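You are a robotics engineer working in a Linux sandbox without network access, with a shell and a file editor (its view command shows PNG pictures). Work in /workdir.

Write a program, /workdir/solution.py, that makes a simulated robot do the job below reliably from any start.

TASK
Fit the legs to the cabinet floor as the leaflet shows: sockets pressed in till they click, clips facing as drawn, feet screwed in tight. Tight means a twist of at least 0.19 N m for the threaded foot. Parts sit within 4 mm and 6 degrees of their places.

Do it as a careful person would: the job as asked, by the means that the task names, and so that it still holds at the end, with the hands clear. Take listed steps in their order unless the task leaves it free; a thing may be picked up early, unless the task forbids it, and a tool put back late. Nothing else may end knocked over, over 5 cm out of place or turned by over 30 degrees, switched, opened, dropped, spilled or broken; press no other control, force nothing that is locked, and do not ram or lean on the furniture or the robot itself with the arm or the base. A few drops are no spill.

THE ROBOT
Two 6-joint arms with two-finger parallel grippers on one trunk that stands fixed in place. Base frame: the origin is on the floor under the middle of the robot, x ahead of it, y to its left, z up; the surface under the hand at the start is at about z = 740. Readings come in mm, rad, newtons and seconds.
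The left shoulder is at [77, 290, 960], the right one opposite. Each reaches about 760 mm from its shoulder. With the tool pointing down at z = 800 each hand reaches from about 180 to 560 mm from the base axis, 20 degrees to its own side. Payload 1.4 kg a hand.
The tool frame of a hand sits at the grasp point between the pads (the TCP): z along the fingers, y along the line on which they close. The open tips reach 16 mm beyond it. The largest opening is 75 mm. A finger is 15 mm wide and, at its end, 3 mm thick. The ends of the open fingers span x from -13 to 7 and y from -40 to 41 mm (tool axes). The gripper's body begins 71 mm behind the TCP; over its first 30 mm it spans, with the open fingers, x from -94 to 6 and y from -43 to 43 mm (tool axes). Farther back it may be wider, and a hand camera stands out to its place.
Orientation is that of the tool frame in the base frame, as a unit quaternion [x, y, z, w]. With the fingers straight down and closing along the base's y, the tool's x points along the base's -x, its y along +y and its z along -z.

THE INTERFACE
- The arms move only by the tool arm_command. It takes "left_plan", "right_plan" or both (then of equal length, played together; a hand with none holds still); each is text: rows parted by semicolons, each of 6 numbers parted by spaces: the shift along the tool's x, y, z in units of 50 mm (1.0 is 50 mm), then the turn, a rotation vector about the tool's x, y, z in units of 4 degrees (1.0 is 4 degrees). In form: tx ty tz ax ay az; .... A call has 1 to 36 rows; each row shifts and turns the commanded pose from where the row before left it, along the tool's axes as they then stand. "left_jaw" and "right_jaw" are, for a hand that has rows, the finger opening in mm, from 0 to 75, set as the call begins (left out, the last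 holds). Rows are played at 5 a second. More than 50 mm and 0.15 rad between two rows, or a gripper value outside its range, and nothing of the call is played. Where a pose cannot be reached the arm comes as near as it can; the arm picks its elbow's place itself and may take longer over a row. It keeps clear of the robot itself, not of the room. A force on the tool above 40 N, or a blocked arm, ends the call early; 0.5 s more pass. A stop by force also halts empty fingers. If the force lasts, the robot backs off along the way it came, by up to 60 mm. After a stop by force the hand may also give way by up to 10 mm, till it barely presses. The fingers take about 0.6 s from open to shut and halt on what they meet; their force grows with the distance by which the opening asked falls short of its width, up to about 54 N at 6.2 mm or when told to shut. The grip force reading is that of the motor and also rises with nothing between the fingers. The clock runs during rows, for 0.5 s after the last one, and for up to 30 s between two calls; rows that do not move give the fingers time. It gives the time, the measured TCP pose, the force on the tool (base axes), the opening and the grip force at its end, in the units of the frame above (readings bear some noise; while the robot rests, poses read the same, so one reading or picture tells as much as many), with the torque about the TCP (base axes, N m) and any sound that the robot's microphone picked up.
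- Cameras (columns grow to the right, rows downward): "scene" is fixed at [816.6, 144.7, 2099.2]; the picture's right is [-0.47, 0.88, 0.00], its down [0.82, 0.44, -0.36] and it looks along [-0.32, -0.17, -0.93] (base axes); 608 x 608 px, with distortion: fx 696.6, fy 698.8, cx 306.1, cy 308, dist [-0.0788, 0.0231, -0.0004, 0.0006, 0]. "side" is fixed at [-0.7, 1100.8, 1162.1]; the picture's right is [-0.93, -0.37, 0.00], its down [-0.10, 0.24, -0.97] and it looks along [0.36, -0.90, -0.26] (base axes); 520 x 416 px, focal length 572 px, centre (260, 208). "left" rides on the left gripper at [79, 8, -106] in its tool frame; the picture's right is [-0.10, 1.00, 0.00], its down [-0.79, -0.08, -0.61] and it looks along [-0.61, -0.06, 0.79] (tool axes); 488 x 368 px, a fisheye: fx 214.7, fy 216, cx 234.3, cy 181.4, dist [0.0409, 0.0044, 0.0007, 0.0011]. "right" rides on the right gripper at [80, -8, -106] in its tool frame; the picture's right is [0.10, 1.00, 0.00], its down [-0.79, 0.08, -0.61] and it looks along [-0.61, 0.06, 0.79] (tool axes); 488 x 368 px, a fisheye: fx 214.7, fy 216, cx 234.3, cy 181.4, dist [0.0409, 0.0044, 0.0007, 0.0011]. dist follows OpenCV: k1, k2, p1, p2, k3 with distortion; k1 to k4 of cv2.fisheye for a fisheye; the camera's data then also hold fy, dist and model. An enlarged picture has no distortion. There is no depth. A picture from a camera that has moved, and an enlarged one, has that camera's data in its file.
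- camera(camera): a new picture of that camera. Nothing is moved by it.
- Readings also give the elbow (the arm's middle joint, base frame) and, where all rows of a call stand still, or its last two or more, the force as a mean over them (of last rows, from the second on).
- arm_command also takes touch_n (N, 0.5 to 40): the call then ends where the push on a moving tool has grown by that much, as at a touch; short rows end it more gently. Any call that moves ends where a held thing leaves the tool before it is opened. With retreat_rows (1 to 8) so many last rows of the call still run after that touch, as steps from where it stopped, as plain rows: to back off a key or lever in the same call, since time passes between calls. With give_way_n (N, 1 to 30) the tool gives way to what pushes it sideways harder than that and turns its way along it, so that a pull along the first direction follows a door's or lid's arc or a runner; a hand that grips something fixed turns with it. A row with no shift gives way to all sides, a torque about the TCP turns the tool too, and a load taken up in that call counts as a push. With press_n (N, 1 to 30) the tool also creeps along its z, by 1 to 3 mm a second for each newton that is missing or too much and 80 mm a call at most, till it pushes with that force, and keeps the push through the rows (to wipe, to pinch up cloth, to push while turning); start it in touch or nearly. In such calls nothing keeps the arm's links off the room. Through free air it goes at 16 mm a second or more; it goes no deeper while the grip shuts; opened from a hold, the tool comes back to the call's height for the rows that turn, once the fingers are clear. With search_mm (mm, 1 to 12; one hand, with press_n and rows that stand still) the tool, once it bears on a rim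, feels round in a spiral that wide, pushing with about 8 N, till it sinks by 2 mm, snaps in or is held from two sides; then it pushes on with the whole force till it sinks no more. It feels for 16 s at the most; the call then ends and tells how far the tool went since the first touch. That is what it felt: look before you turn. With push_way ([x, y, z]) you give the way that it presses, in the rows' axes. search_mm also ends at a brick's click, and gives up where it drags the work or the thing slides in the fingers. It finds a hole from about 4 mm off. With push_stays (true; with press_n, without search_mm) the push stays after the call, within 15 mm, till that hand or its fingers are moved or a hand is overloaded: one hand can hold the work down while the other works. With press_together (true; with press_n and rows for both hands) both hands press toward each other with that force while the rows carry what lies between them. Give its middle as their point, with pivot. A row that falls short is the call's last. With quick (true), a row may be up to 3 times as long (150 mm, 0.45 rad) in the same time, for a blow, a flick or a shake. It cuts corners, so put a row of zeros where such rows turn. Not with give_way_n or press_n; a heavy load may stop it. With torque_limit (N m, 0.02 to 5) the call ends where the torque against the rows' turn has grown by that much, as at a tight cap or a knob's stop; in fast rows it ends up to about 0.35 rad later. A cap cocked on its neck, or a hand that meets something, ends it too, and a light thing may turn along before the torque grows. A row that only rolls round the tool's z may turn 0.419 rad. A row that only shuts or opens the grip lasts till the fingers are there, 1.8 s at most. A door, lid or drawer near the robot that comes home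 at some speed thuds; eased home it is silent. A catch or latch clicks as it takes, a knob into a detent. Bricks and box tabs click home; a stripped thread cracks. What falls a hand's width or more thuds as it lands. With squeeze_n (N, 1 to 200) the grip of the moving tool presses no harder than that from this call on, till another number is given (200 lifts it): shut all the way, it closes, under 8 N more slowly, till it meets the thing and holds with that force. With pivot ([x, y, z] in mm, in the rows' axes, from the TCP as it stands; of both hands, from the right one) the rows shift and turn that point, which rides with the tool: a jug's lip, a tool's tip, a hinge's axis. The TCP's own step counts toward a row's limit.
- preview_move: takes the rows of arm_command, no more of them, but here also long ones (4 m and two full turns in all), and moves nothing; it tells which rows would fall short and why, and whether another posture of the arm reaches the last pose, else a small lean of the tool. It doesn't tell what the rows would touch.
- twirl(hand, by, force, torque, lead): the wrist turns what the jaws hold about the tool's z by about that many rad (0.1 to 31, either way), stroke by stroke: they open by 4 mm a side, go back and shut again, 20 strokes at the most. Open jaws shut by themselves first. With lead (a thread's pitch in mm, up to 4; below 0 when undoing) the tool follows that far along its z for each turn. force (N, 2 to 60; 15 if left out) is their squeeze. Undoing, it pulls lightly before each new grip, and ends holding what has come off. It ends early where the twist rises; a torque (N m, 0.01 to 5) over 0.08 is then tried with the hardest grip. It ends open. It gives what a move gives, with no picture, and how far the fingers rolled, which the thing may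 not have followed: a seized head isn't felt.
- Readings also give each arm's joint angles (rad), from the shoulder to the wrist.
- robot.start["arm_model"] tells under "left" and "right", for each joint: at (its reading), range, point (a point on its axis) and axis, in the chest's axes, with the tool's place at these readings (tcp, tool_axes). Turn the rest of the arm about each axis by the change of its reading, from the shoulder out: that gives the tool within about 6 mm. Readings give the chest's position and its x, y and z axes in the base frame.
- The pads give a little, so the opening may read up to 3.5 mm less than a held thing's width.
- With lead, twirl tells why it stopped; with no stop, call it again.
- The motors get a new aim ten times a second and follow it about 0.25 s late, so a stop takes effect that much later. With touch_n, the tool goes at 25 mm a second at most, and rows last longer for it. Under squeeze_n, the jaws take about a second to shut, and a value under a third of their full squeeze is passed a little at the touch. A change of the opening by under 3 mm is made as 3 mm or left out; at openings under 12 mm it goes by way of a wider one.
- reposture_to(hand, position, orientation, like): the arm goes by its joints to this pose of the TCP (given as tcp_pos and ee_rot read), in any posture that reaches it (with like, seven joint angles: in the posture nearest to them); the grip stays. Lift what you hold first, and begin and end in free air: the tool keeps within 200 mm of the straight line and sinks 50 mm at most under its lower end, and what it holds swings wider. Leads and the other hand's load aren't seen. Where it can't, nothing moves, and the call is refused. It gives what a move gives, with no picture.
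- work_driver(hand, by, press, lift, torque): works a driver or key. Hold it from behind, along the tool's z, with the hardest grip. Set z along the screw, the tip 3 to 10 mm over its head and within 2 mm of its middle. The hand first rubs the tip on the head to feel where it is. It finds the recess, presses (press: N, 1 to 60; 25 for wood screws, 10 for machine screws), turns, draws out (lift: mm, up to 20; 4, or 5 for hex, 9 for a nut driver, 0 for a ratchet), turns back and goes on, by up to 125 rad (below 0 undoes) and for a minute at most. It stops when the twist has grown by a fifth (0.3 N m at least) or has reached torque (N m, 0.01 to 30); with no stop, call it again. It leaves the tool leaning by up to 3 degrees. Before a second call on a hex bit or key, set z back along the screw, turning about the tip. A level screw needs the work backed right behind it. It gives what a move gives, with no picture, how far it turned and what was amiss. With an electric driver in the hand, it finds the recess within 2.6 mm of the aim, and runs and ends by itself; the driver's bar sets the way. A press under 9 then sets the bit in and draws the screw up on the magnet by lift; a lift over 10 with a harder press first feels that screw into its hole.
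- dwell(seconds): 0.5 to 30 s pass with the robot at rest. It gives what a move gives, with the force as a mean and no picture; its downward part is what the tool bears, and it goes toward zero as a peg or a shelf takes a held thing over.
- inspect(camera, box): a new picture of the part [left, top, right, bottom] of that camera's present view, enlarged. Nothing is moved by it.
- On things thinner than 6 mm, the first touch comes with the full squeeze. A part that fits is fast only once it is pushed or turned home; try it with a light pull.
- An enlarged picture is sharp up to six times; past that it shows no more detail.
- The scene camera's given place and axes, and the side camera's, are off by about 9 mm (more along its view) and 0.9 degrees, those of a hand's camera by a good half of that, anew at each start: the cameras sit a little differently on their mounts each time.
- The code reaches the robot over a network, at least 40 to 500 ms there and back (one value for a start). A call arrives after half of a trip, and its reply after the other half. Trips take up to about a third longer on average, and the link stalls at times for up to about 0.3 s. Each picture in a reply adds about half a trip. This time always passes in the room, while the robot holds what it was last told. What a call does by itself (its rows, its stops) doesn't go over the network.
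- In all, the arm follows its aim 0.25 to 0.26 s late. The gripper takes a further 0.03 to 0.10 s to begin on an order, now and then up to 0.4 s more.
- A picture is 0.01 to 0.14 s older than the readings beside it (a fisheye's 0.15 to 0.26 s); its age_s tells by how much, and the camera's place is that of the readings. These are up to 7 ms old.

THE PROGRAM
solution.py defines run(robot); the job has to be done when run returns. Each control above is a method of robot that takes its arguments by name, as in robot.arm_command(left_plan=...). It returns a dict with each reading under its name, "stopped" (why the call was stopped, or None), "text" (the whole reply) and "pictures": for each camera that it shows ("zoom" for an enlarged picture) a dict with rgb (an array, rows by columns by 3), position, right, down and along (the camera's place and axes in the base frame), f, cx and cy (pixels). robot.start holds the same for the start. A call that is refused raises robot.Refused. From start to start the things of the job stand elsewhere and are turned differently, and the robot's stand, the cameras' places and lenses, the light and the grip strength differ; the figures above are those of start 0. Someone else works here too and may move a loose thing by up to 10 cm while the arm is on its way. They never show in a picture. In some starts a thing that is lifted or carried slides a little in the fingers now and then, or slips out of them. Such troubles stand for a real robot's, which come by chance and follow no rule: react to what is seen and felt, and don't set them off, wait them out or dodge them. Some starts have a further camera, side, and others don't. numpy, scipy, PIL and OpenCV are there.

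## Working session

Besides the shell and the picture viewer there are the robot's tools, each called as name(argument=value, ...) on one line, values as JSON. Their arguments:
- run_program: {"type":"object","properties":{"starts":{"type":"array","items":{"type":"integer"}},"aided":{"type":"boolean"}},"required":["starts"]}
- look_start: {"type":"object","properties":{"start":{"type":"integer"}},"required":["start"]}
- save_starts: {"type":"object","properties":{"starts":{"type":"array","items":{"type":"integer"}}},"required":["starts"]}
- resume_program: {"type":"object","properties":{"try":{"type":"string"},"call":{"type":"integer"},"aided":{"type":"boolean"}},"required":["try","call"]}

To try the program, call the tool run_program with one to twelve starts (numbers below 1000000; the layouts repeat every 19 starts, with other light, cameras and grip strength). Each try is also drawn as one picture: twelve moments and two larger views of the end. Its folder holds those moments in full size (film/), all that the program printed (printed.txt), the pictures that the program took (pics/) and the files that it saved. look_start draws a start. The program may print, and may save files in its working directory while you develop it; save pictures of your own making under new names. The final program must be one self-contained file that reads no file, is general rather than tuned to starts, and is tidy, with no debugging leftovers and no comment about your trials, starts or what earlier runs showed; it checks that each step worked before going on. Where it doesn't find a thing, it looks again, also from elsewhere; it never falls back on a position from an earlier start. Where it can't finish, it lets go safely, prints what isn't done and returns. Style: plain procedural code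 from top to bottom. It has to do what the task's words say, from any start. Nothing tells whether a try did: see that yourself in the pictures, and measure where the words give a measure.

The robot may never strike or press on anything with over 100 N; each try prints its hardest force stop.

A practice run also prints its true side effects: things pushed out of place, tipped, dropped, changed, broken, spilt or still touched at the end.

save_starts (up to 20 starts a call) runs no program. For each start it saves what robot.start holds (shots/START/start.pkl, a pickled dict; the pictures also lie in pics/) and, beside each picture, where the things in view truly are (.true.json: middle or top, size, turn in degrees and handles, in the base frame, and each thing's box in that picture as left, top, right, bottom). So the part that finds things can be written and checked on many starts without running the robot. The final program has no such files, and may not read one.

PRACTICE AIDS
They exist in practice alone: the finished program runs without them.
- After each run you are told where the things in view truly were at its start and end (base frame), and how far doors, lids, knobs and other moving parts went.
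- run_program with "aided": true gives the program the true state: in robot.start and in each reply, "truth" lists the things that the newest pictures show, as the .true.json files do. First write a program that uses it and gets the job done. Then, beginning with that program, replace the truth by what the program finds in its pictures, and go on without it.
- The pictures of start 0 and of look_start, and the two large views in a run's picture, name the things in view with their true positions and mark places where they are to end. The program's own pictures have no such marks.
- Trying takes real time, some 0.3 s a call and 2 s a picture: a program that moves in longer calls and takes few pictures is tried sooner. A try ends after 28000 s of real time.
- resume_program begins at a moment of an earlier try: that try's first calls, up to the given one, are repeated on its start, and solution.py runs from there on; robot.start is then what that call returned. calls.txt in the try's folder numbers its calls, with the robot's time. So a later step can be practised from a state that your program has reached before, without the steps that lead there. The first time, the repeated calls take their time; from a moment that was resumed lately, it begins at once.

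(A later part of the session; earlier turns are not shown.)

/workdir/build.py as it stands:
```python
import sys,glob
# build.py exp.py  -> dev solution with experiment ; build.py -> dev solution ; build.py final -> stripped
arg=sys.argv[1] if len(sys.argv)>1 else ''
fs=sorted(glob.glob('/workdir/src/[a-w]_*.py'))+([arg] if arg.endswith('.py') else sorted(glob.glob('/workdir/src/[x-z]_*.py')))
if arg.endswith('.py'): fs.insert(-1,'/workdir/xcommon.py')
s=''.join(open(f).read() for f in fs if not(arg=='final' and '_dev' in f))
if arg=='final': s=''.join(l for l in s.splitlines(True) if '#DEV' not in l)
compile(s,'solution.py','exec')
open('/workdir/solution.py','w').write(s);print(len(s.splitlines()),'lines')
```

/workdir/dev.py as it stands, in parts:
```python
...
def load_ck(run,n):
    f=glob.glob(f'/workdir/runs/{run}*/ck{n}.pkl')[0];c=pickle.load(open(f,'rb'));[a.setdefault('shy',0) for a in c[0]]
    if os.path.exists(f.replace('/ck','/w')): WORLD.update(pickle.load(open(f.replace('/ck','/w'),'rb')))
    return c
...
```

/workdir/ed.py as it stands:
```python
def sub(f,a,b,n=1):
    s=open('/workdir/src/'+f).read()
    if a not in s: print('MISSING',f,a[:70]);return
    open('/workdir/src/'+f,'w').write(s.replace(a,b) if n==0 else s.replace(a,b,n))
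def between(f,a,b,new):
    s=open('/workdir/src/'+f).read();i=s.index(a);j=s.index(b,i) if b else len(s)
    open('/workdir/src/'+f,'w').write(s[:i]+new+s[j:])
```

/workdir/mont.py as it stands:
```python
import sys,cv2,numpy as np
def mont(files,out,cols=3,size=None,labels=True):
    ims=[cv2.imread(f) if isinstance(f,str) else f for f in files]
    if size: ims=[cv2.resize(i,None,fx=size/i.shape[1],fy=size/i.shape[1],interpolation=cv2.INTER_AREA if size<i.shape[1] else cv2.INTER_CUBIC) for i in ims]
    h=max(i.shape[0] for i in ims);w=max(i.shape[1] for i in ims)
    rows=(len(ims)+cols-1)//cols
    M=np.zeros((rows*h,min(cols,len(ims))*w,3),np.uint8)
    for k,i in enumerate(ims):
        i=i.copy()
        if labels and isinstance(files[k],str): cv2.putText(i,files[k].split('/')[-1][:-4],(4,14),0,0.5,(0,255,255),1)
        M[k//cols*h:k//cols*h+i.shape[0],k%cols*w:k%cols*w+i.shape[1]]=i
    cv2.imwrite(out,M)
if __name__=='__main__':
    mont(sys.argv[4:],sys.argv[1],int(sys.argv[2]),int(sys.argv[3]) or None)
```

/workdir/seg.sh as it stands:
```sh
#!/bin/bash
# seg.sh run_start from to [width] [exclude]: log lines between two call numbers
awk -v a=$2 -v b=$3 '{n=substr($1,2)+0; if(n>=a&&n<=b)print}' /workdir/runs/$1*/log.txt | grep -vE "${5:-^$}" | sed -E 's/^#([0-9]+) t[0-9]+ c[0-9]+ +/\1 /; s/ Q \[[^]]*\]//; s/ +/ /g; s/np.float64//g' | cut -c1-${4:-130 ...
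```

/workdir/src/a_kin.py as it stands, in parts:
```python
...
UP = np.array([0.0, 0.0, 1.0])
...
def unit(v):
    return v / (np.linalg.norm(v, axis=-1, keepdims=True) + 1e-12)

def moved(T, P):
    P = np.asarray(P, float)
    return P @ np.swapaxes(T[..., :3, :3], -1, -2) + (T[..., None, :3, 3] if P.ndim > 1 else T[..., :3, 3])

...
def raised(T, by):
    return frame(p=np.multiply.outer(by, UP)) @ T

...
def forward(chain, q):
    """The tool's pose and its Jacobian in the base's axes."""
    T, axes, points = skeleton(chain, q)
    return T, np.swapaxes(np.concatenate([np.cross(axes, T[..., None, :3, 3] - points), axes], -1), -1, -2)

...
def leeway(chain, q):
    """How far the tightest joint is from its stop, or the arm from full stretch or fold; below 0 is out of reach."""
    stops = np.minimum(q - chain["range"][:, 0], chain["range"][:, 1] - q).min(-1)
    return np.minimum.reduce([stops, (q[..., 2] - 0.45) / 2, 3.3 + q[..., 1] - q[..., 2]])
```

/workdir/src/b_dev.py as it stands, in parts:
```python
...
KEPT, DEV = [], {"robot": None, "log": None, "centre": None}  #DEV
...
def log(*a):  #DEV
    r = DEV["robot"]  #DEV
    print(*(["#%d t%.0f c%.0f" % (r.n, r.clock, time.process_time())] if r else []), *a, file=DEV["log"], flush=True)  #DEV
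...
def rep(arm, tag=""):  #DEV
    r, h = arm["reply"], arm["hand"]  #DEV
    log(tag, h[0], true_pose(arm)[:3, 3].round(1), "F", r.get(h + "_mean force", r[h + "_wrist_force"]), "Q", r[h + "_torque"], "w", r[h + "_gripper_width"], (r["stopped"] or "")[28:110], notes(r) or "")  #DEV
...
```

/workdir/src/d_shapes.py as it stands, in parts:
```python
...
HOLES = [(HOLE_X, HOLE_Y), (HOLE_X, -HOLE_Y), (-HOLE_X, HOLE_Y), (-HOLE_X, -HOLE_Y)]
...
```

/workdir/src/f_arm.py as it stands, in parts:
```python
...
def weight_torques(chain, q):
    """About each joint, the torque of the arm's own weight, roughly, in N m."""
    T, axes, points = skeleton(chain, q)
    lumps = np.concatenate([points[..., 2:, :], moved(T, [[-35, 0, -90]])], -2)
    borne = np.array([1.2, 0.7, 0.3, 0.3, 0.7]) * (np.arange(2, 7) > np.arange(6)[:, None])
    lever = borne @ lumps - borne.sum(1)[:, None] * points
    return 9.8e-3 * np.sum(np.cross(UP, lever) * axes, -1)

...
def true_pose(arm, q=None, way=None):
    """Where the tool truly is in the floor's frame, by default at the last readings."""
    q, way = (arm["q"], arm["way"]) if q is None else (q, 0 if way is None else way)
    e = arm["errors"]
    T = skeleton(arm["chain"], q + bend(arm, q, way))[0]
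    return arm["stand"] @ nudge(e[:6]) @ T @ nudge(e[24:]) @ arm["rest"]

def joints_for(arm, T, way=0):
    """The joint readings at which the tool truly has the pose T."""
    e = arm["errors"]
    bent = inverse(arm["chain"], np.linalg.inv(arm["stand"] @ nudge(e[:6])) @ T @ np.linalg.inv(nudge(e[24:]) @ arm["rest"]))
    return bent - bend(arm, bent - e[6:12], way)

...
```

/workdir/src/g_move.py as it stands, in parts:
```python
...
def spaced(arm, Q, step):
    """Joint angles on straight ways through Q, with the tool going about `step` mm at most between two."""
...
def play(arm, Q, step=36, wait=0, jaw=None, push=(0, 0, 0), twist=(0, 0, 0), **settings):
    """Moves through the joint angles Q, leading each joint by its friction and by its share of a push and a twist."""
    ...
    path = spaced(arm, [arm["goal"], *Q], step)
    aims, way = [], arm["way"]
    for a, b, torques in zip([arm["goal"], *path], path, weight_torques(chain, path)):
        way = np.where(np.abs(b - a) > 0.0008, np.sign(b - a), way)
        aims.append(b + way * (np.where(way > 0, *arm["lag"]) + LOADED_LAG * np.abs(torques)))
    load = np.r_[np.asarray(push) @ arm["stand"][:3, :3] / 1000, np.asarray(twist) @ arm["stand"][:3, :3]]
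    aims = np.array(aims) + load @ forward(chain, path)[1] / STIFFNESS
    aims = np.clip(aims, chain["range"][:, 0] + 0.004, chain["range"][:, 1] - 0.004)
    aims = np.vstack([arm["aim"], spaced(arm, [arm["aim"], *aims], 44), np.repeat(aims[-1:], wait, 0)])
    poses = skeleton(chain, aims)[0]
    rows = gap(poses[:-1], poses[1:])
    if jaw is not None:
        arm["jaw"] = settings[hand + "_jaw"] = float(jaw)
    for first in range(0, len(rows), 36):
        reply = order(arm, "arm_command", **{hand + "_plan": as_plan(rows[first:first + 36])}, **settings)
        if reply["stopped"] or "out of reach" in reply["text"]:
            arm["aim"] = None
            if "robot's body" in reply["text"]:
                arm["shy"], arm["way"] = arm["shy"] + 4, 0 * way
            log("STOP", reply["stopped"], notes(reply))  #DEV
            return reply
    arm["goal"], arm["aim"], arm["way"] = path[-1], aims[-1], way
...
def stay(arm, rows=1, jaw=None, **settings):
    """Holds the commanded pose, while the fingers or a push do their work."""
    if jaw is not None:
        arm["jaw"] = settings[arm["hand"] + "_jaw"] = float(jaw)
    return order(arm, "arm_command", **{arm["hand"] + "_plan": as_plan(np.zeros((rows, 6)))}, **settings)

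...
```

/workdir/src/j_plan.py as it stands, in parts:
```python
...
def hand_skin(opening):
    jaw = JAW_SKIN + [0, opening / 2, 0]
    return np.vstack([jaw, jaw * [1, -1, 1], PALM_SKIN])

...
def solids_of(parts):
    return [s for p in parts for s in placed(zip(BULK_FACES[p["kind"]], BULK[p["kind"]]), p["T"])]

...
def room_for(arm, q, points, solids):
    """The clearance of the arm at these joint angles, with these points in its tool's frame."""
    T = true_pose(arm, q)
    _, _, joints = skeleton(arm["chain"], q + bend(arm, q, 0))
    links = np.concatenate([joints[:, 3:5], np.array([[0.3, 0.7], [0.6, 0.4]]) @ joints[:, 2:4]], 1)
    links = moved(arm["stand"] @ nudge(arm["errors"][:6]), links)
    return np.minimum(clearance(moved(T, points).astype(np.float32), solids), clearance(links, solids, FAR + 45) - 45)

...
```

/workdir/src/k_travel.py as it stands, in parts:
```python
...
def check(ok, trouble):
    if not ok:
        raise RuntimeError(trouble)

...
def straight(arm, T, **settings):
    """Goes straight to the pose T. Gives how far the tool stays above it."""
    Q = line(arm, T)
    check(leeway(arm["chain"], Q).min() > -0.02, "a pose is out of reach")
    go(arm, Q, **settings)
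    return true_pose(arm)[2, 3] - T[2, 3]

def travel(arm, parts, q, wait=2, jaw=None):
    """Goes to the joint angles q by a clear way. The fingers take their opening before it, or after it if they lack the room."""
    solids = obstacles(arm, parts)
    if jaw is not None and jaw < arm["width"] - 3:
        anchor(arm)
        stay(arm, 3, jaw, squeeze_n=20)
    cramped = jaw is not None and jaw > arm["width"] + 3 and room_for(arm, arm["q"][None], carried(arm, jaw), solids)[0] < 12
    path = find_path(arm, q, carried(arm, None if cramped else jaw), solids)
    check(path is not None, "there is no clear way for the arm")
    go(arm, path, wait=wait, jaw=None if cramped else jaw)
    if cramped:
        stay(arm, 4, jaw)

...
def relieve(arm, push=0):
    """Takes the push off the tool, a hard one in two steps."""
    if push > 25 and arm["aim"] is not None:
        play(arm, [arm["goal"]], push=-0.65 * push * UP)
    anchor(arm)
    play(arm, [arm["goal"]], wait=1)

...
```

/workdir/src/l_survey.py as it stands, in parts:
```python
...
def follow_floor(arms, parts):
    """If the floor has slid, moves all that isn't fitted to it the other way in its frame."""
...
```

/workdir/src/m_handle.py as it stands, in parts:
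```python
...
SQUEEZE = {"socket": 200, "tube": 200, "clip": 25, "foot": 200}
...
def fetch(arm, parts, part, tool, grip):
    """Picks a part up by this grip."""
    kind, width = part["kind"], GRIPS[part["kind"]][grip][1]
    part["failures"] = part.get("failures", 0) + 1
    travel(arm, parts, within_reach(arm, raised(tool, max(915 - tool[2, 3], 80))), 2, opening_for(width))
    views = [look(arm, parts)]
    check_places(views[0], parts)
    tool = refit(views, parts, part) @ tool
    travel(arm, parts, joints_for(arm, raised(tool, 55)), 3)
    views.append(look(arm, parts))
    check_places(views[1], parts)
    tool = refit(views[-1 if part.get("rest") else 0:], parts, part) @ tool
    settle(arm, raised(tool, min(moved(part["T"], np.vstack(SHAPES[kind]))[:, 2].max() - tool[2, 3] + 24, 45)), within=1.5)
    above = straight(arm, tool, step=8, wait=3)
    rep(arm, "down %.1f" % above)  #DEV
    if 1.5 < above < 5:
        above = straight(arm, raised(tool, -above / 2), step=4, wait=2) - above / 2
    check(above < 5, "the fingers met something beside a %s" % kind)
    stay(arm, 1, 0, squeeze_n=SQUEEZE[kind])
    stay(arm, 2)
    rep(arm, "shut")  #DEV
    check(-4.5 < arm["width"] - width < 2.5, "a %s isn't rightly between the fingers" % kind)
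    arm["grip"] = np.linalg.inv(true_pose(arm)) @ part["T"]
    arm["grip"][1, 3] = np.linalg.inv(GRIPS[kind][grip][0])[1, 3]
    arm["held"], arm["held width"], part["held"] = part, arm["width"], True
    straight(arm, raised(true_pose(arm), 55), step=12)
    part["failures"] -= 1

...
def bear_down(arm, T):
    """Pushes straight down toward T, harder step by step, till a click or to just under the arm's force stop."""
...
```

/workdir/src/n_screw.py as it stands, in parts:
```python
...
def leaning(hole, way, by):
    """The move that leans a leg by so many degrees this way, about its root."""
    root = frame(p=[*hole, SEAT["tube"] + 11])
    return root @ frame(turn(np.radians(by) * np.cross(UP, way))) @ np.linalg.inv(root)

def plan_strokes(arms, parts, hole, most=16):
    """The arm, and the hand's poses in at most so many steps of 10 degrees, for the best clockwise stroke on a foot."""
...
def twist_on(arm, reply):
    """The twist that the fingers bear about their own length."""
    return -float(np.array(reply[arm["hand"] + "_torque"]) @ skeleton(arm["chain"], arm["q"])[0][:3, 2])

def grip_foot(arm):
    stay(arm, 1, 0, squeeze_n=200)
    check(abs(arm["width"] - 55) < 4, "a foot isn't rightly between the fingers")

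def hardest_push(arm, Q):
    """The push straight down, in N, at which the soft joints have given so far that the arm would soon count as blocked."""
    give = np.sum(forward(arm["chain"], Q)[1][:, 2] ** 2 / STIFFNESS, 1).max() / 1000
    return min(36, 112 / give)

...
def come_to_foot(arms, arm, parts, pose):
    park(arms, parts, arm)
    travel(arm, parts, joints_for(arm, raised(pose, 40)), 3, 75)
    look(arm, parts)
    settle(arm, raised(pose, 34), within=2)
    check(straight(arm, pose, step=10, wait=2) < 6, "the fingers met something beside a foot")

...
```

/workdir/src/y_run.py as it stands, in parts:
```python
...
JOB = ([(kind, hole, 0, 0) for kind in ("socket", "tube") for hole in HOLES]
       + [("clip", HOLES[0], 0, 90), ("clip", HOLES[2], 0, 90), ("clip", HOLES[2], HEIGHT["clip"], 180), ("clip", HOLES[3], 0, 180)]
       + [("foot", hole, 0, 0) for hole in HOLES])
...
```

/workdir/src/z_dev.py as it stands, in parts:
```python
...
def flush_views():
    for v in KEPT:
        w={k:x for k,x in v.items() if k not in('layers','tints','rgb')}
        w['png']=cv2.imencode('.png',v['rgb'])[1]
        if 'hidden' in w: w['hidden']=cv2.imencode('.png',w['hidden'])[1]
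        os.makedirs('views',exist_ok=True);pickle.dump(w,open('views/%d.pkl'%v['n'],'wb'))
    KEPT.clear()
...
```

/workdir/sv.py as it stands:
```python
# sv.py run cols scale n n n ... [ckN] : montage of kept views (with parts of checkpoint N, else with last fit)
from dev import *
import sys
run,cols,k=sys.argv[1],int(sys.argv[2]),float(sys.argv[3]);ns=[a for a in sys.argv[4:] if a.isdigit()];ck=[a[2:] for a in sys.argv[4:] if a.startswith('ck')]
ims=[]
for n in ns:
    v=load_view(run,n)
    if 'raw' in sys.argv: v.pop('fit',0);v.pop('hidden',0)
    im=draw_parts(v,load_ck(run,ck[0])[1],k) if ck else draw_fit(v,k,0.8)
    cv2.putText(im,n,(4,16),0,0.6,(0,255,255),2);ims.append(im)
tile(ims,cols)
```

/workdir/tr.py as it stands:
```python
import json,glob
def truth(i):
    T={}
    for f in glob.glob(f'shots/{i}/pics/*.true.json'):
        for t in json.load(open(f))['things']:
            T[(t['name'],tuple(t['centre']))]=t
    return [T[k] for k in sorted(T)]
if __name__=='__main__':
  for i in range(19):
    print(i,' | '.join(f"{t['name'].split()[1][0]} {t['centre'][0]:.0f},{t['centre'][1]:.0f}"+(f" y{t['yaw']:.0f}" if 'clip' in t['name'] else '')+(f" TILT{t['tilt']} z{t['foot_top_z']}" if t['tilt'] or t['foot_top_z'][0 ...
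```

```bash
cd /workdir; ./seg.sh 056_start49 885 2000 170 "look|settle|STOP" | sed 's/socket/s/'
```

```text
892 push 36 pitch -1.0 rel 345 foot 152 tilt 0 off [-1. 0.] s 0 [759.0, 800.0]
896 leant -0.119 lag -51 [-0.1, 5.0, 31.2] rel 346 foot 152 tilt 6 off [-2. -9.] s 0 [759.0, 800.0]
898 STROKE 25 -15 {} -0.382 lag -89 [0.2, 3.3, 32.1] rel 344 foot -171 tilt 6 off [-1. -9.] s 0 [759.0, 800.0] []
905 leant -0.110 lag -54 [0.9, 5.6, 30.3] rel 344 foot -169 tilt 7 off [-1. -9.] s 0 [759.0, 800.0]
907 STROKE 25 -15 {} -0.055 lag -61 [0.1, 3.5, 30.2] rel 316 foot -130 tilt 7 off [-1. -9.] s 1 [759.0, 800.0] []
914 leant -0.111 lag -54 [0.7, 5.7, 30.7] rel 316 foot -129 tilt 7 off [ -2. -10.] s 1 [759.0, 800.0]
916 STROKE 25 -15 {} -0.071 lag -61 [1.8, 4.0, 31.4] rel 281 foot -90 tilt 7 off [ 0. -10.] s 1 [759.0, 800.0] []
923 leant 0.065 lag -29 [-0.1, 4.8, 30.6] rel 280 foot -88 tilt 6 off [ 0. -8.] s 0 [759.0, 800.0]
925 FINE -33.0 0.168 lag 7 [-3.5, 0.5, 32.0] rel 282 foot -90 tilt 6 off [ 1. -8.] s 0 [759.0, 800.0]
927 FINE -31.0 0.203 lag 2 [-4.3, 0.5, 31.5] rel 285 foot -93 tilt 6 off [ 1. -8.] s 0 [759.0, 800.0]
929 FINE -29.0 0.181 lag 5 [-4.2, 1.7, 32.8] rel 286 foot -94 tilt 6 off [ 1. -8.] s 0 [759.0, 800.0]
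931 FINE -27.0 0.153 lag 4 [-4.0, 0.5, 32.8] rel 288 foot -96 tilt 6 off [ 1. -8.] s 0 [759.0, 800.0]
933 FINE -25.0 0.172 lag 4 [-4.7, 1.2, 32.7] rel 289 foot -98 tilt 6 off [ 1. -8.] s 0 [759.0, 800.0]
935 FINE -23.0 0.179 lag 2 [-5.4, 0.9, 33.5] rel 292 foot -101 tilt 6 off [ 2. -8.] s 0 [759.0, 800.0]
937 FINE -21.0 0.158 lag 3 [-4.0, 1.1, 31.9] rel 292 foot -102 tilt 6 off [ 2. -8.] s 0 [759.0, 800.0]
939 FINE -19.0 0.156 lag 4 [-2.6, 0.7, 31.9] rel 294 foot -104 tilt 6 off [ 2. -8.] s 0 [759.0, 800.0]
941 FINE -17.0 0.195 lag 3 [-3.6, 1.3, 32.3] rel 295 foot -106 tilt 6 off [ 2. -8.] s 0 [759.0, 800.0]
943 FINE -15.0 0.163 lag 1 [-3.8, 0.7, 32.1] rel 296 foot -108 tilt 6 off [ 2. -8.] s 0 [759.0, 800.0]
945 FINE -13.0 0.152 lag -1 [-3.4, 1.4, 33.6] rel 297 foot -110 tilt 6 off [ 2. -8.] s 0 [759.0, 800.0]
947 FINE -11.0 0.155 lag -1 [-3.0, 1.7, 33.0] rel 300 foot -113 tilt 6 off [ 2. -8.] s 0 [759.0, 800.0]
949 FINE -9.0 0.167 lag -0 [-4.0, -0.1, 32.9] rel 300 foot -114 tilt 6 off [ 2. -8.] s 0 [759.0, 800.0]
951 FINE -7.0 0.147 lag -3 [-2.7, 1.5, 32.3] rel 302 foot -117 tilt 6 off [ 3. -8.] s 0 [759.0, 800.0]
953 FINE -5.0 0.131 lag 0 [-3.1, 2.7, 33.1] rel 302 foot -118 tilt 6 off [ 3. -8.] s 0 [759.0, 800.0]
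955 FINE -3.0 0.152 lag -0 [-2.7, 1.2, 32.1] rel 303 foot -120 tilt 6 off [ 3. -8.] s 0 [759.0, 800.0]
957 FINE -1.0 0.183 lag -3 [-4.7, 0.6, 32.3] rel 304 foot -122 tilt 6 off [ 3. -8.] s 0 [759.0, 800.0]
959 FINE 1.0 0.155 lag -1 [-2.8, 0.9, 32.9] rel 306 foot -124 tilt 6 off [ 3. -8.] s 0 [759.0, 800.0]
961 FINE 3.0 0.124 lag -2 [-2.1, 0.6, 31.9] rel 307 foot -126 tilt 6 off [ 3. -8.] s 0 [759.0, 800.0]
963 FINE 5.0 0.165 lag -1 [-3.2, 0.5, 32.5] rel 309 foot -128 tilt 6 off [ 3. -8.] s 0 [759.0, 800.0]
965 FINE 7.0 0.158 lag -4 [-1.5, 2.1, 32.8] rel 310 foot -130 tilt 6 off [ 3. -8.] s 0 [759.0, 800.0]
967 FINE 9.0 0.194 lag -1 [-4.0, 0.5, 32.7] rel 312 foot -132 tilt 6 off [ 3. -8.] s 0 [759.0, 800.0]
969 FINE 11.0 0.164 lag -4 [-2.7, 1.3, 32.9] rel 313 foot -134 tilt 6 off [ 3. -8.] s 0 [759.0, 800.0]
971 FINE 13.0 0.152 lag -1 [-2.2, 2.5, 32.4] rel 314 foot -136 tilt 6 off [ 3. -8.] s 0 [759.0, 800.0]
973 FINE 15.0 0.163 lag -2 [-2.7, 3.2, 33.2] rel 316 foot -138 tilt 6 off [ 3. -8.] s 0 [759.0, 800.0]
975 FINE 17.0 0.163 lag -3 [2.6, 3.2, 36.1] rel 317 foot -140 tilt 6 off [ 3. -9.] s 0 [759.0, 800.0]
977 FINE 19.0 0.222 lag 0 [1.0, 3.8, 37.3] rel 319 foot -142 tilt 6 off [ 3. -9.] s 0 [759.0, 800.0]
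979 FINE 21.0 0.179 lag 1 [-0.4, 2.8, 37.1] rel 320 foot -144 tilt 6 off [ 3. -9.] s 1 [759.0, 800.0]
981 FINE 23.0 0.187 lag 2 [0.5, 3.5, 36.8] rel 321 foot -146 tilt 6 off [ 3. -9.] s 1 [759.0, 800.0]
983 FINE 25.0 0.223 lag 4 [1.7, 3.7, 37.6] rel 322 foot -148 tilt 6 off [ 3. -9.] s 1 [759.0, 800.0]
985 FINE 27.0 0.214 lag 4 [2.0, 3.5, 36.5] rel 323 foot -150 tilt 7 off [ 3. -9.] s 1 [759.0, 800.0]
987 FINE 29.0 0.163 lag 3 [0.3, 3.0, 30.7] rel 324 foot -152 tilt 7 off [ 2. -10.] s 1 [759.0, 800.0]
989 FINE 31.0 0.227 lag 7 [-0.1, 4.1, 29.8] rel 323 foot -153 tilt 7 off [ 2. -10.] s 1 [759.0, 800.0]
991 FINE 33.0 0.237 lag 11 [-0.5, 3.5, 29.7] rel 324 foot -155 tilt 7 off [ 2. -10.] s 1 [759.0, 800.0]
993 FINE 35.0 0.241 lag 9 [0.3, 3.3, 30.2] rel 325 foot -157 tilt 7 off [ 1. -10.] s 1 [759.0, 800.0]
1000 leant -0.066 lag -49 [1.3, 5.4, 31.7] rel 325 foot -160 tilt 7 off [ 0. -10.] s 1 [759.0, 800.0]
1002 STROKE 25 -15 {} -0.051 lag -56 [0.1, 2.3, 30.6] rel 291 foot -121 tilt 7 off [ 0. -10.] s 1 [759.0, 800.0] []
1009 leant 0.039 lag 17 [3.6, 1.9, 5.9] rel 291 foot -121 tilt 1 off [ 1. -1.] s 0 [759.0, 800.0]
1012 STROKE -35 35 {} 0.085 lag 27 [3.7, 2.0, 7.6] rel 320 foot 170 tilt 1 off [-1. -2.] s 0 [759.0, 800.0] []
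1019 leant 0.060 lag 11 [3.3, 3.2, 14.0] rel 321 foot 169 tilt 1 off [-2. 0.] s 0 [759.0, 800.0]
1022 STROKE -35 35 {} 0.152 lag 34 [2.3, 2.2, 14.0] rel 325 foot 100 tilt 1 off [-2. 0.] s 0 [759.0, 800.0] []
1029 leant 0.058 lag 11 [1.5, 1.4, 19.7] rel 325 foot 99 tilt 1 off [ 0. -1.] s 0 [759.0, 800.0]
1032 STROKE -35 35 {} 0.177 lag 38 [1.5, 1.1, 20.8] rel 327 foot 31 tilt 1 off [-2. -1.] s 0 [759.0, 800.0] []
1039 leant 0.099 lag 11 [1.5, 2.5, 27.2] rel 327 foot 30 tilt 1 off [-2. 0.] s 0 [759.0, 800.0]
1042 STROKE -35 35 {} 0.203 lag 45 [-0.6, 0.7, 27.8] rel 330 foot -38 tilt 1 off [-2. 0.] s 0 [759.0, 800.0] []
1049 leant -0.113 lag -52 [0.9, 6.3, 31.0] rel 331 foot -40 tilt 6 off [-2. -9.] s 0 [759.0, 800.0]
1051 STROKE 25 -15 {} -0.133 lag -56 [1.8, 2.7, 30.3] rel 298 foot -1 tilt 6 off [-1. -9.] s 0 [759.0, 800.0] []
1058 leant 0.046 lag 14 [3.8, 2.6, 5.4] rel 299 foot -1 tilt 0 off [0. 0.] s 0 [759.0, 800.0]
1061 STROKE -35 35 {} 0.135 lag 30 [4.5, 1.8, 8.4] rel 321 foot -70 tilt 1 off [-1. -1.] s 0 [759.0, 800.0] []
1068 leant -0.022 lag -32 [0.9, 4.9, 31.3] rel 321 foot -70 tilt 5 off [-3. -8.] s 0 [759.0, 800.0]
1070 STROKE -25 25 {'torque_limit': 0.1} -0.004 lag 0 [-0.4, -0.5, 6.6] rel 322 foot -78 tilt 5 off [-2. -7.] s 0 [759.0, 800.0] []
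1077 leant -0.009 lag -30 [0.3, 4.9, 30.2] rel 322 foot -78 tilt 6 off [-2. -9.] s 0 [759.0, 800.0]
1081 STROKE -25 25 {'torque_limit': 0.15} 0.193 lag 3 [0.7, 3.3, 30.4] rel 325 foot -126 tilt 5 off [ 2. -8.] s 0 [759.0, 800.0] []
1088 leant -0.120 lag -37 [0.6, 3.5, 30.6] rel 326 foot -129 tilt 6 off [-1. -9.] s 0 [759.0, 800.0]
1092 STROKE -25 25 {'torque_limit': 0.19} 0.241 lag 11 [-1.1, 3.5, 30.5] rel 328 foot -177 tilt 6 off [ 2. -10.] s 1 [759.0, 800.0] []
1099 leant -0.090 lag -35 [0.6, 4.7, 29.6] rel 328 foot -180 tilt 6 off [ 0. -9.] s 0 [759.0, 800.0]
1103 STROKE -25 25 {'torque_limit': 0.24} 0.296 lag 12 [-2.3, 2.5, 29.4] rel 329 foot 132 tilt 6 off [ 1. -10.] s 1 [759.0, 800.0] []
1107 after rel 329 foot 129 tilt 0 off [1. 0.] s 0 [759.0, 800.0]
1108 END
```

```bash
cd /workdir
sed -n '669,672p' runs/054_start140/calls.txt | cut -c1-600; ls runs/054_start140 | tr '\n' ' ' | cut -c1-400; ./seg.sh 054_start149 100 215 150 "look|settle|floor|refit|held|zoom" | head -40
```

```text
669 1099.3 s camera
670 1101.8 s arm_command
671 1104.0 s arm_command
672 1105.0 s arm_command
calls.txt ck117.pkl ck148.pkl ck183.pkl ck216.pkl ck243.pkl ck274.pkl ck303.pkl ck350.pkl ck373.pkl ck438.pkl ck44.pkl ck467.pkl ck495.pkl ck523.pkl ck559.pkl ck582.pkl ck639.pkl ck666.pkl ck675.pkl ck685.pkl ck695.pkl ck705.pkl ck715.pkl ck725.pkl ck735.pkl ck81.pkl film film.png log.txt pics printed.txt solution.py views w117.pkl w148.pkl w183.pkl w216.pkl w243.pkl w274.pkl w303.pkl w350.pkl w37
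106 truth hover socket [ 84. -163. 790.] est-truth [ 0.1 -0. 0.4] tilt 0/0.7 yaw -79.0 [770.0, 811.0]
109 truth hover socket [ 85. -160. 794.] est-truth [ 0. 0.4 -0.3] tilt 1/0.4 yaw -79.0 [773.0, 815.0]
111 touch 9.0 r [ 84.4 -160. 802.8] F [-1.6, -0.73, 3.05] w 39.9 
113 truth touch socket [ 85. -160. 789.] est-truth [-0.1 0.2 -0.1] tilt 0/0.2 yaw -79.0 [768.0, 810.0]
114 push 16 r [ 82.4 -161.2 795.1] F [-3.24, -0.6, 18.46] w 39.9 
115 STOP stopped in row 4 (right hand): the arm was blocked; the commanded pose is now the measured one ['heard: snap']
115 push 28 r [ 83.9 -160.3 792.5] F [-2.24, 0.15, 27.1] w 39.9 ): the arm was blocked; the commanded pose is now the measured one ['heard: snap']
117 eased r [ 84.7 -160.2 793.7] F [-0.7, 0.4, 4.7] w 39.9 
118 truth seated socket [ 85. -160. 780.] est-truth [ 0.3 0.1 -0.7] tilt 0/0.4 yaw -79.0 [759.0, 800.0]
122 truth DONE socket [ 85. -160. 780.] est-truth [ 0. 0. -0.5] tilt 0/0.0 yaw -79.0 [759.0, 800.0]
122 CHECKPOINT 122 done 2
123 plan 5.3
123 MOVE ('socket', (-85.0, 160.0), 0, 0) left [-35. 272. 772.] pitch 5 w 41 
131 down 0.0 l [-34.9 271.9 787.2] F [0.34, 0.53, 2.25] w 57.2 
133 shut l [-34.9 271.8 786.7] F [2.13, 1.06, 5.2] w 40.7 
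143 truth hover socket [-86. 160. 794.] est-truth [ 0. -0.1 0.7] tilt 0/0.3 yaw 174.0 [773.0, 815.0]
146 truth hover socket [-84. 160. 797.] est-truth [-0.8 -0.2 0.2] tilt 1/0.1 yaw 174.0 [776.0, 818.0]
147 touch 8.9 l [-85.4 160.4 802.2] F [0.71, -1.09, 4.47] w 40.6 
149 truth touch socket [-85. 160. 788.] est-truth [-0.5 0.1 0.7] tilt 1/0.1 yaw 174.0 [767.0, 809.0]
150 push 16 l [-85.8 160.7 796.8] F [0.66, -1.07, 17.28] w 40.6 
151 push 28 l [-88.8 161.2 789.6] F [0.59, -1.33, 26.91] w 40.6 ['heard: snap']
153 eased l [-85.5 159.7 793.9] F [-4.1, 1.4, 2.8] w 40.6 
154 truth seated socket [-85. 160. 780.] est-truth [-0.6 -0.6 0.1] tilt 0/0.7 yaw 174.0 [759.0, 800.0]
158 truth DONE socket [-85. 160. 780.] est-truth [ 0. 0. -0.5] tilt 0/0.0 yaw 174.0 [759.0, 800.0]
158 CHECKPOINT 158 done 3
159 plan 5.4
159 MOVE ('socket', (-85.0, -160.0), 0, 0) right [ -35. -272. 772.] pitch 0 w 41 
168 down 1.2 r [ -34.3 -271.4 788.2] F [0.36, 0.07, 2.16] w 56.9 
170 shut r [ -34.4 -271.2 788.1] F [-0.24, -0.52, 3.95] w 40.7 
180 truth hover socket [ -85. -159. 795.] est-truth [-0.6 -0.2 0.4] tilt 1/0.3 yaw -161.0 [774.0, 816.0]
185 truth hover socket [ -84. -158. 797.] est-truth [ 0.2 -0. -0.2] tilt 1/0.4 yaw -161.0 [776.0, 818.0]
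189 truth hover socket [ -85. -159. 798.] est-truth [-0.5 -0.5 -0.2] tilt 1/0.1 yaw -161.0 [777.0, 819.0]
190 touch 10.8 r [ -87.3 -160.4 805.5] F [0.54, 1.11, 6.58] w 40.7 
192 truth touch socket [ -87. -160. 791.] est-truth [-0.1 -0.5 -0.6] tilt 0/0.2 yaw -161.0 [770.0, 811.0]
201 truth hover socket [ -85. -160. 795.] est-truth [ 0. -0.2 0.3] tilt 1/0.3 yaw -161.0 [774.0, 816.0]
202 touch 9.0 r [ -85.4 -159.9 803.7] F [-0.15, 0.51, 4.04] w 40.7 
204 truth touch socket [ -85. -160. 789.] est-truth [-0.1 0.2 -0.4] tilt 1/0.2 yaw -161.0 [768.0, 809.0]
205 push 16 r [ -85.6 -160.7 797.5] F [-0.28, 0.83, 17.51] w 40.7 
206 push 28 r [ -86.5 -161.2 790.9] F [-1.7, 0.94, 28.12] w 40.7 ['heard: snap']
208 eased r [ -85.1 -160.3 794.5] F [1.2, 1.3, 4.3] w 40.7 
```

```bash
cd /workdir && cat > /tmp/t.py <<'E'
import sys;sys.path.insert(0,'/workdir')
from dev import *
arms,parts,*_=load_ck('054_start140',675)
hole=HOLES[1]
arm,poses=plan_strokes(arms,parts,hole)
Q=joints_for(arm,raised(poses[0],np.array([40,34,20,10,0.])))
print(Q,leeway(arm['chain'],Q),poses[0])
print(weight_torques(arm['chain'],Q[-1]),arm['lag'],arm['errors'][6:24])
for p in parts:
    if p['hole']==hole: print(p['kind'],p['T'][:3,3])
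foot=[p for p in parts if p['hole']==hole and p['kind'] in('foot','tube')]
for i in (0,2,4,6,8):
    print(i,[room_for(arm,joints_for(arm,raised(poses[i],h))[None],hand_skin(75),solids_of(foot))[0].round(1) for h in (34,20,10,5,0,-6)])
print(forward(arm['chain'],Q[-1])[1][:3])
E
python3 /tmp/t.py; python3 sv.py 054_start140 2 1.5 669 679 raw
```

```text
[[ 0.1   0.9   0.76  1.17  1.21 -0.75]
 [ 0.1   0.89  0.8   1.14  1.21 -0.75]
 [ 0.1   0.88  0.87  1.07  1.21 -0.75]
 [ 0.1   0.88  0.91  1.03  1.21 -0.75]
 [ 0.1   0.88  0.96  0.99  1.21 -0.75]] [0.16 0.17 0.21 0.23 0.25] [[  -0.56   -0.77    0.32   85.  ]
 [  -0.66    0.64    0.38 -160.  ]
 [  -0.5     0.     -0.87  888.  ]
 [   0.      0.      0.      1.  ]]
[ 0.   11.86  5.49  0.55  0.17 -0.  ] [[0.01 0.   0.02 0.01 0.01 0.01]
 [0.01 0.   0.02 0.02 0.01 0.01]] [-0.   -0.02  0.   -0.07 -0.01  0.05  0.    0.   -0.    0.01  0.01  0.   -0.   -0.   -0.   -0.   -0.   -0.  ]
socket [  85. -160.  759.]
tube [  85.31 -159.79  774.  ]
foot [  85. -160.  861.]
0 [np.float64(9.9), np.float64(9.9), np.float64(9.9), np.float64(9.9), np.float64(9.9), np.float64(9.9)]
2 [np.float64(9.9), np.float64(9.9), np.float64(9.9), np.float64(9.9), np.float64(9.9), np.float64(9.9)]
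4 [np.float64(9.8), np.float64(9.8), np.float64(9.8), np.float64(9.8), np.float64(9.8), np.float64(9.8)]
6 [np.float64(9.8), np.float64(9.8), np.float64(9.8), np.float64(9.8), np.float64(9.8), np.float64(9.8)]
8 [np.float64(9.8), np.float64(9.8), np.float64(9.9), np.float64(9.9), np.float64(9.9), np.float64(9.9)]
[[ -84.21  -74.99 -242.63 -237.06   26.7   -34.84]
 [ 513.75   -7.88  -25.51  -24.92 -164.33   26.76]
 [   0.   -499.74 -296.54  -44.34  -28.5     1.38]]
```

View /workdir/v/m.png

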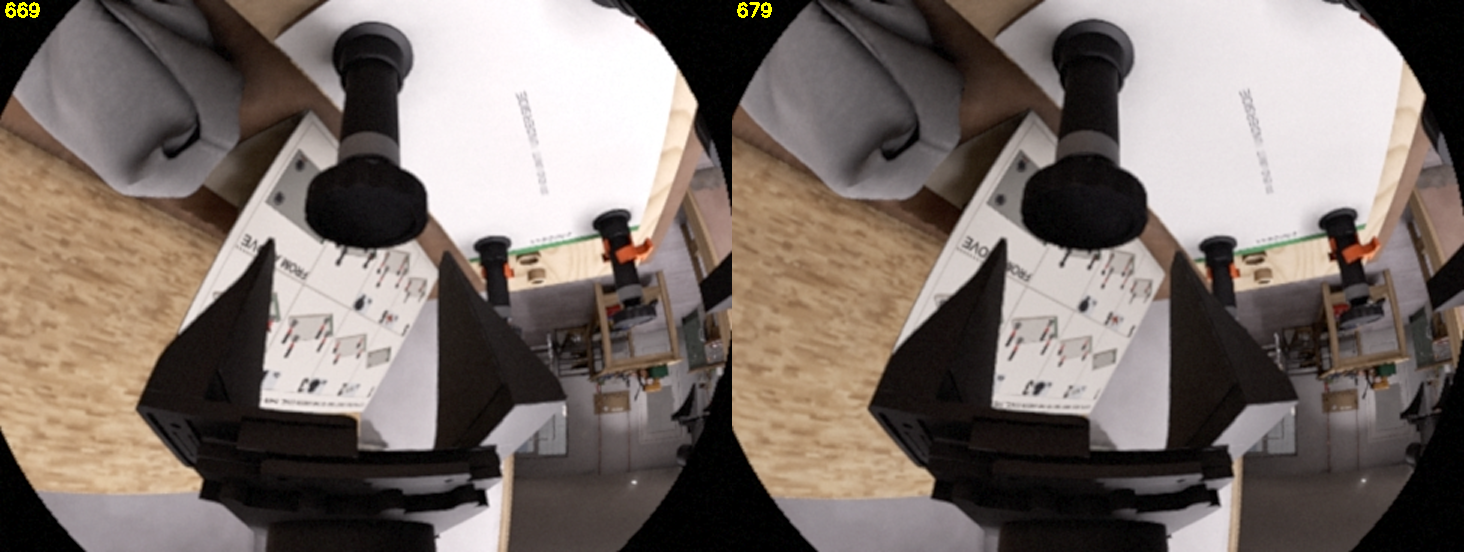

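```bash
cd /workdir && cat > /tmp/e.py <<'E'
import sys;sys.path.insert(0,'/workdir')
from ed import *
sub('k_travel.py','def travel(arm','''def sink(arm, T, within):
    """Goes straight down to T, and on if friction leaves the tool a little short. Gives how far it stays above."""
    above = straight(arm, T, step=8, wait=3)
    rep(arm, "down %.1f" % above)  #DEV
    if within < above < 12:
        above = straight(arm, raised(T, -0.6 * above), step=4, wait=2) - 0.6 * above
        rep(arm, "down %.1f" % above)  #DEV
    return above

def travel(arm''')
between('m_handle.py','    above = straight(arm, tool, step=8, wait=3)','    stay(arm, 1, 0, squeeze_n=SQUEEZE','''    check(sink(arm, tool, 1.5) < 5, "the fingers met something beside a %s" % kind)
''')
sub('n_screw.py','check(straight(arm, pose, step=10, wait=2) < 6,','check(sink(arm, pose, 3) < 12,')
sub('g_move.py','''spaced(arm, [arm["aim"], *aims], 44)''','''spaced(arm, [arm["aim"], *aims], max(step, 44))''')
sub('g_move.py','''    if jaw is not None:
        arm["jaw"] = settings[hand + "_jaw"] = float(jaw)
    for first''','''    if step > 44:
        settings["quick"] = True
    if jaw is not None:
        arm["jaw"] = settings[hand + "_jaw"] = float(jaw)
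    for first''')
E
python3 /tmp/e.py; cp exp.py exp_calib.py; cat > exp.py <<'E'
def rel(hole):
    r=DEV['robot'];r.camera(camera='scene')
    near={t['name'].split()[-1]:t for t in r.truth if np.hypot(*(np.array(t['centre'])-DEV['centre'])[:2]-hole)<40}
    if not all(k in near for k in('foot','tube','socket')): return 'unseen'
    f,t,s=near['foot'],near['tube'],near['socket']
    a=t['yaw']-f['yaw'];DEV['rel']=DEV.get('rel',0)+(a-DEV.get('a',a)+180)%360-180;DEV['a']=a;DEV['sock']=s
    return 'rel %d tilt %s sock %s %d'%(DEV['rel'],t['tilt'],s['tilt'],s['foot_top_z'][0]-759)
real_work=work
def work(arms,parts):
    global open_steps
    start=DEV['seed']=int(os.getcwd().split('start')[-1].split('_')[0].split('/')[0])
    h=HOLES[1] if start in(159,187,163,156) else HOLES[0]
    mine=[s for s in JOB if s[1]==h and s[0]!='clip']
    open_steps=lambda parts:[s for s in mine if not any(p.get('step')==s for p in parts)]
    DEV['arms']=arms
    real_work(arms,parts)
def tighten(arm,parts,hole):
    rng=np.random.default_rng(DEV['seed'])
    poses=plan_strokes([arm],parts,hole,4)[1]
    P=hardest_push(arm,joints_for(arm,poses))
    inward=unit(np.r_[moved(arm['stand'],arm['chain']['point'][0])[:2]-hole,0])
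    ways={'in':inward,'out':-inward,'cw':np.cross(UP,inward),'ccw':-np.cross(UP,inward)}
    log('SETUP push %.0f pitch %.0f'%(P,np.degrees(np.arccos(min(1,-poses[0][2,2])))),rel(hole))
    def stroke(tag,ps,way,lean,side,push,top,step):
        straight(arm,ps[0],step=44,wait=2);grip_foot(arm)
        Q=joints_for(arm,leaning(hole,way,lean)@ps)
        r=play(arm,Q[:1],step=10 if lean else 30,push=side*way-push*UP);t0=twist_on(arm,r);note=''
        if arm['aim'] is None: note='LEANSTOP'
        else:
            r=play(arm,Q[1:] if step<=44 else Q[2::2],step=step,push=side*way-top*UP)
            note=(r['stopped'] or '')[28:60] or ('letoff' if arm['aim'] is None else '')
        F=r[arm['hand']+'_wrist_force']
        log(tag,'lean',lean,'side',side,'tw %.2f %.2f Fz %.0f'%(t0,twist_on(arm,r),F[2]),rel(hole),note)
        if arm['aim'] is not None: play(arm,[joints_for(arm,ps[-1])],step=30,push=-0.65*min(top,P)*UP)
        relieve(arm);stay(arm,1,75)
    cells=[(w,s,p) for w in ways for s in(25,44,130) for p in((0,1) if P<29 else(0,))]
    for k in rng.permutation(len(cells)*2):
        if DEV['robot'].n>900 or os.path.exists('/workdir/STOP'): raise KeyboardInterrupt
        w,speed,pulse=cells[k%len(cells)]
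        try:
            base=DEV['rel'];log('LADDER',w,speed,pulse,'base',base)
            for lean,side in((0,0),(5.3,0),(5.3,2),(5.3,4),(5.3,6)):
                stroke(' RUNG',poses,ways[w],lean,side,0.95*P,33 if pulse else 0.95*P,speed)
                if DEV['sock']['tilt']>2: break
            log(' FREE',rel(hole))
            if DEV['sock']['tilt']>0 or DEV['sock']['foot_top_z'][0]>759:
                straight(arm,poses[2],step=44,wait=2);grip_foot(arm);arm['clicked']=False;bear_down(arm,raised(poses[2],-2));stay(arm,1,75);log(' PRESSED',rel(hole))
            for j in range(4):
                stroke(' UNDO',poses[::-1],ways[('cw','in','ccw','out')[j]],5.3,4+j,0.95*P,max(33,0.95*P),130)
                if DEV['rel']<-3: break
            for j in range(2):
                stroke(' BASE',poses,inward,0,0,min(18,0.85*P),min(18,0.85*P),44)
                if DEV['rel']>-4: break
            flush_views()
        except RuntimeError as e:
            log('SETBACK',e);relieve(arm);stay(arm,2,75);straight(arm,raised(true_pose(arm),40),step=20,wait=2);follow_floor(DEV['arms'],parts);come_to_foot(DEV['arms'],arm,parts,poses[0])
    raise KeyboardInterrupt
E
echo '{"until":99,"tmax":5000}' > dev.json; python3 build.py
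```

```text
2046 lines
```

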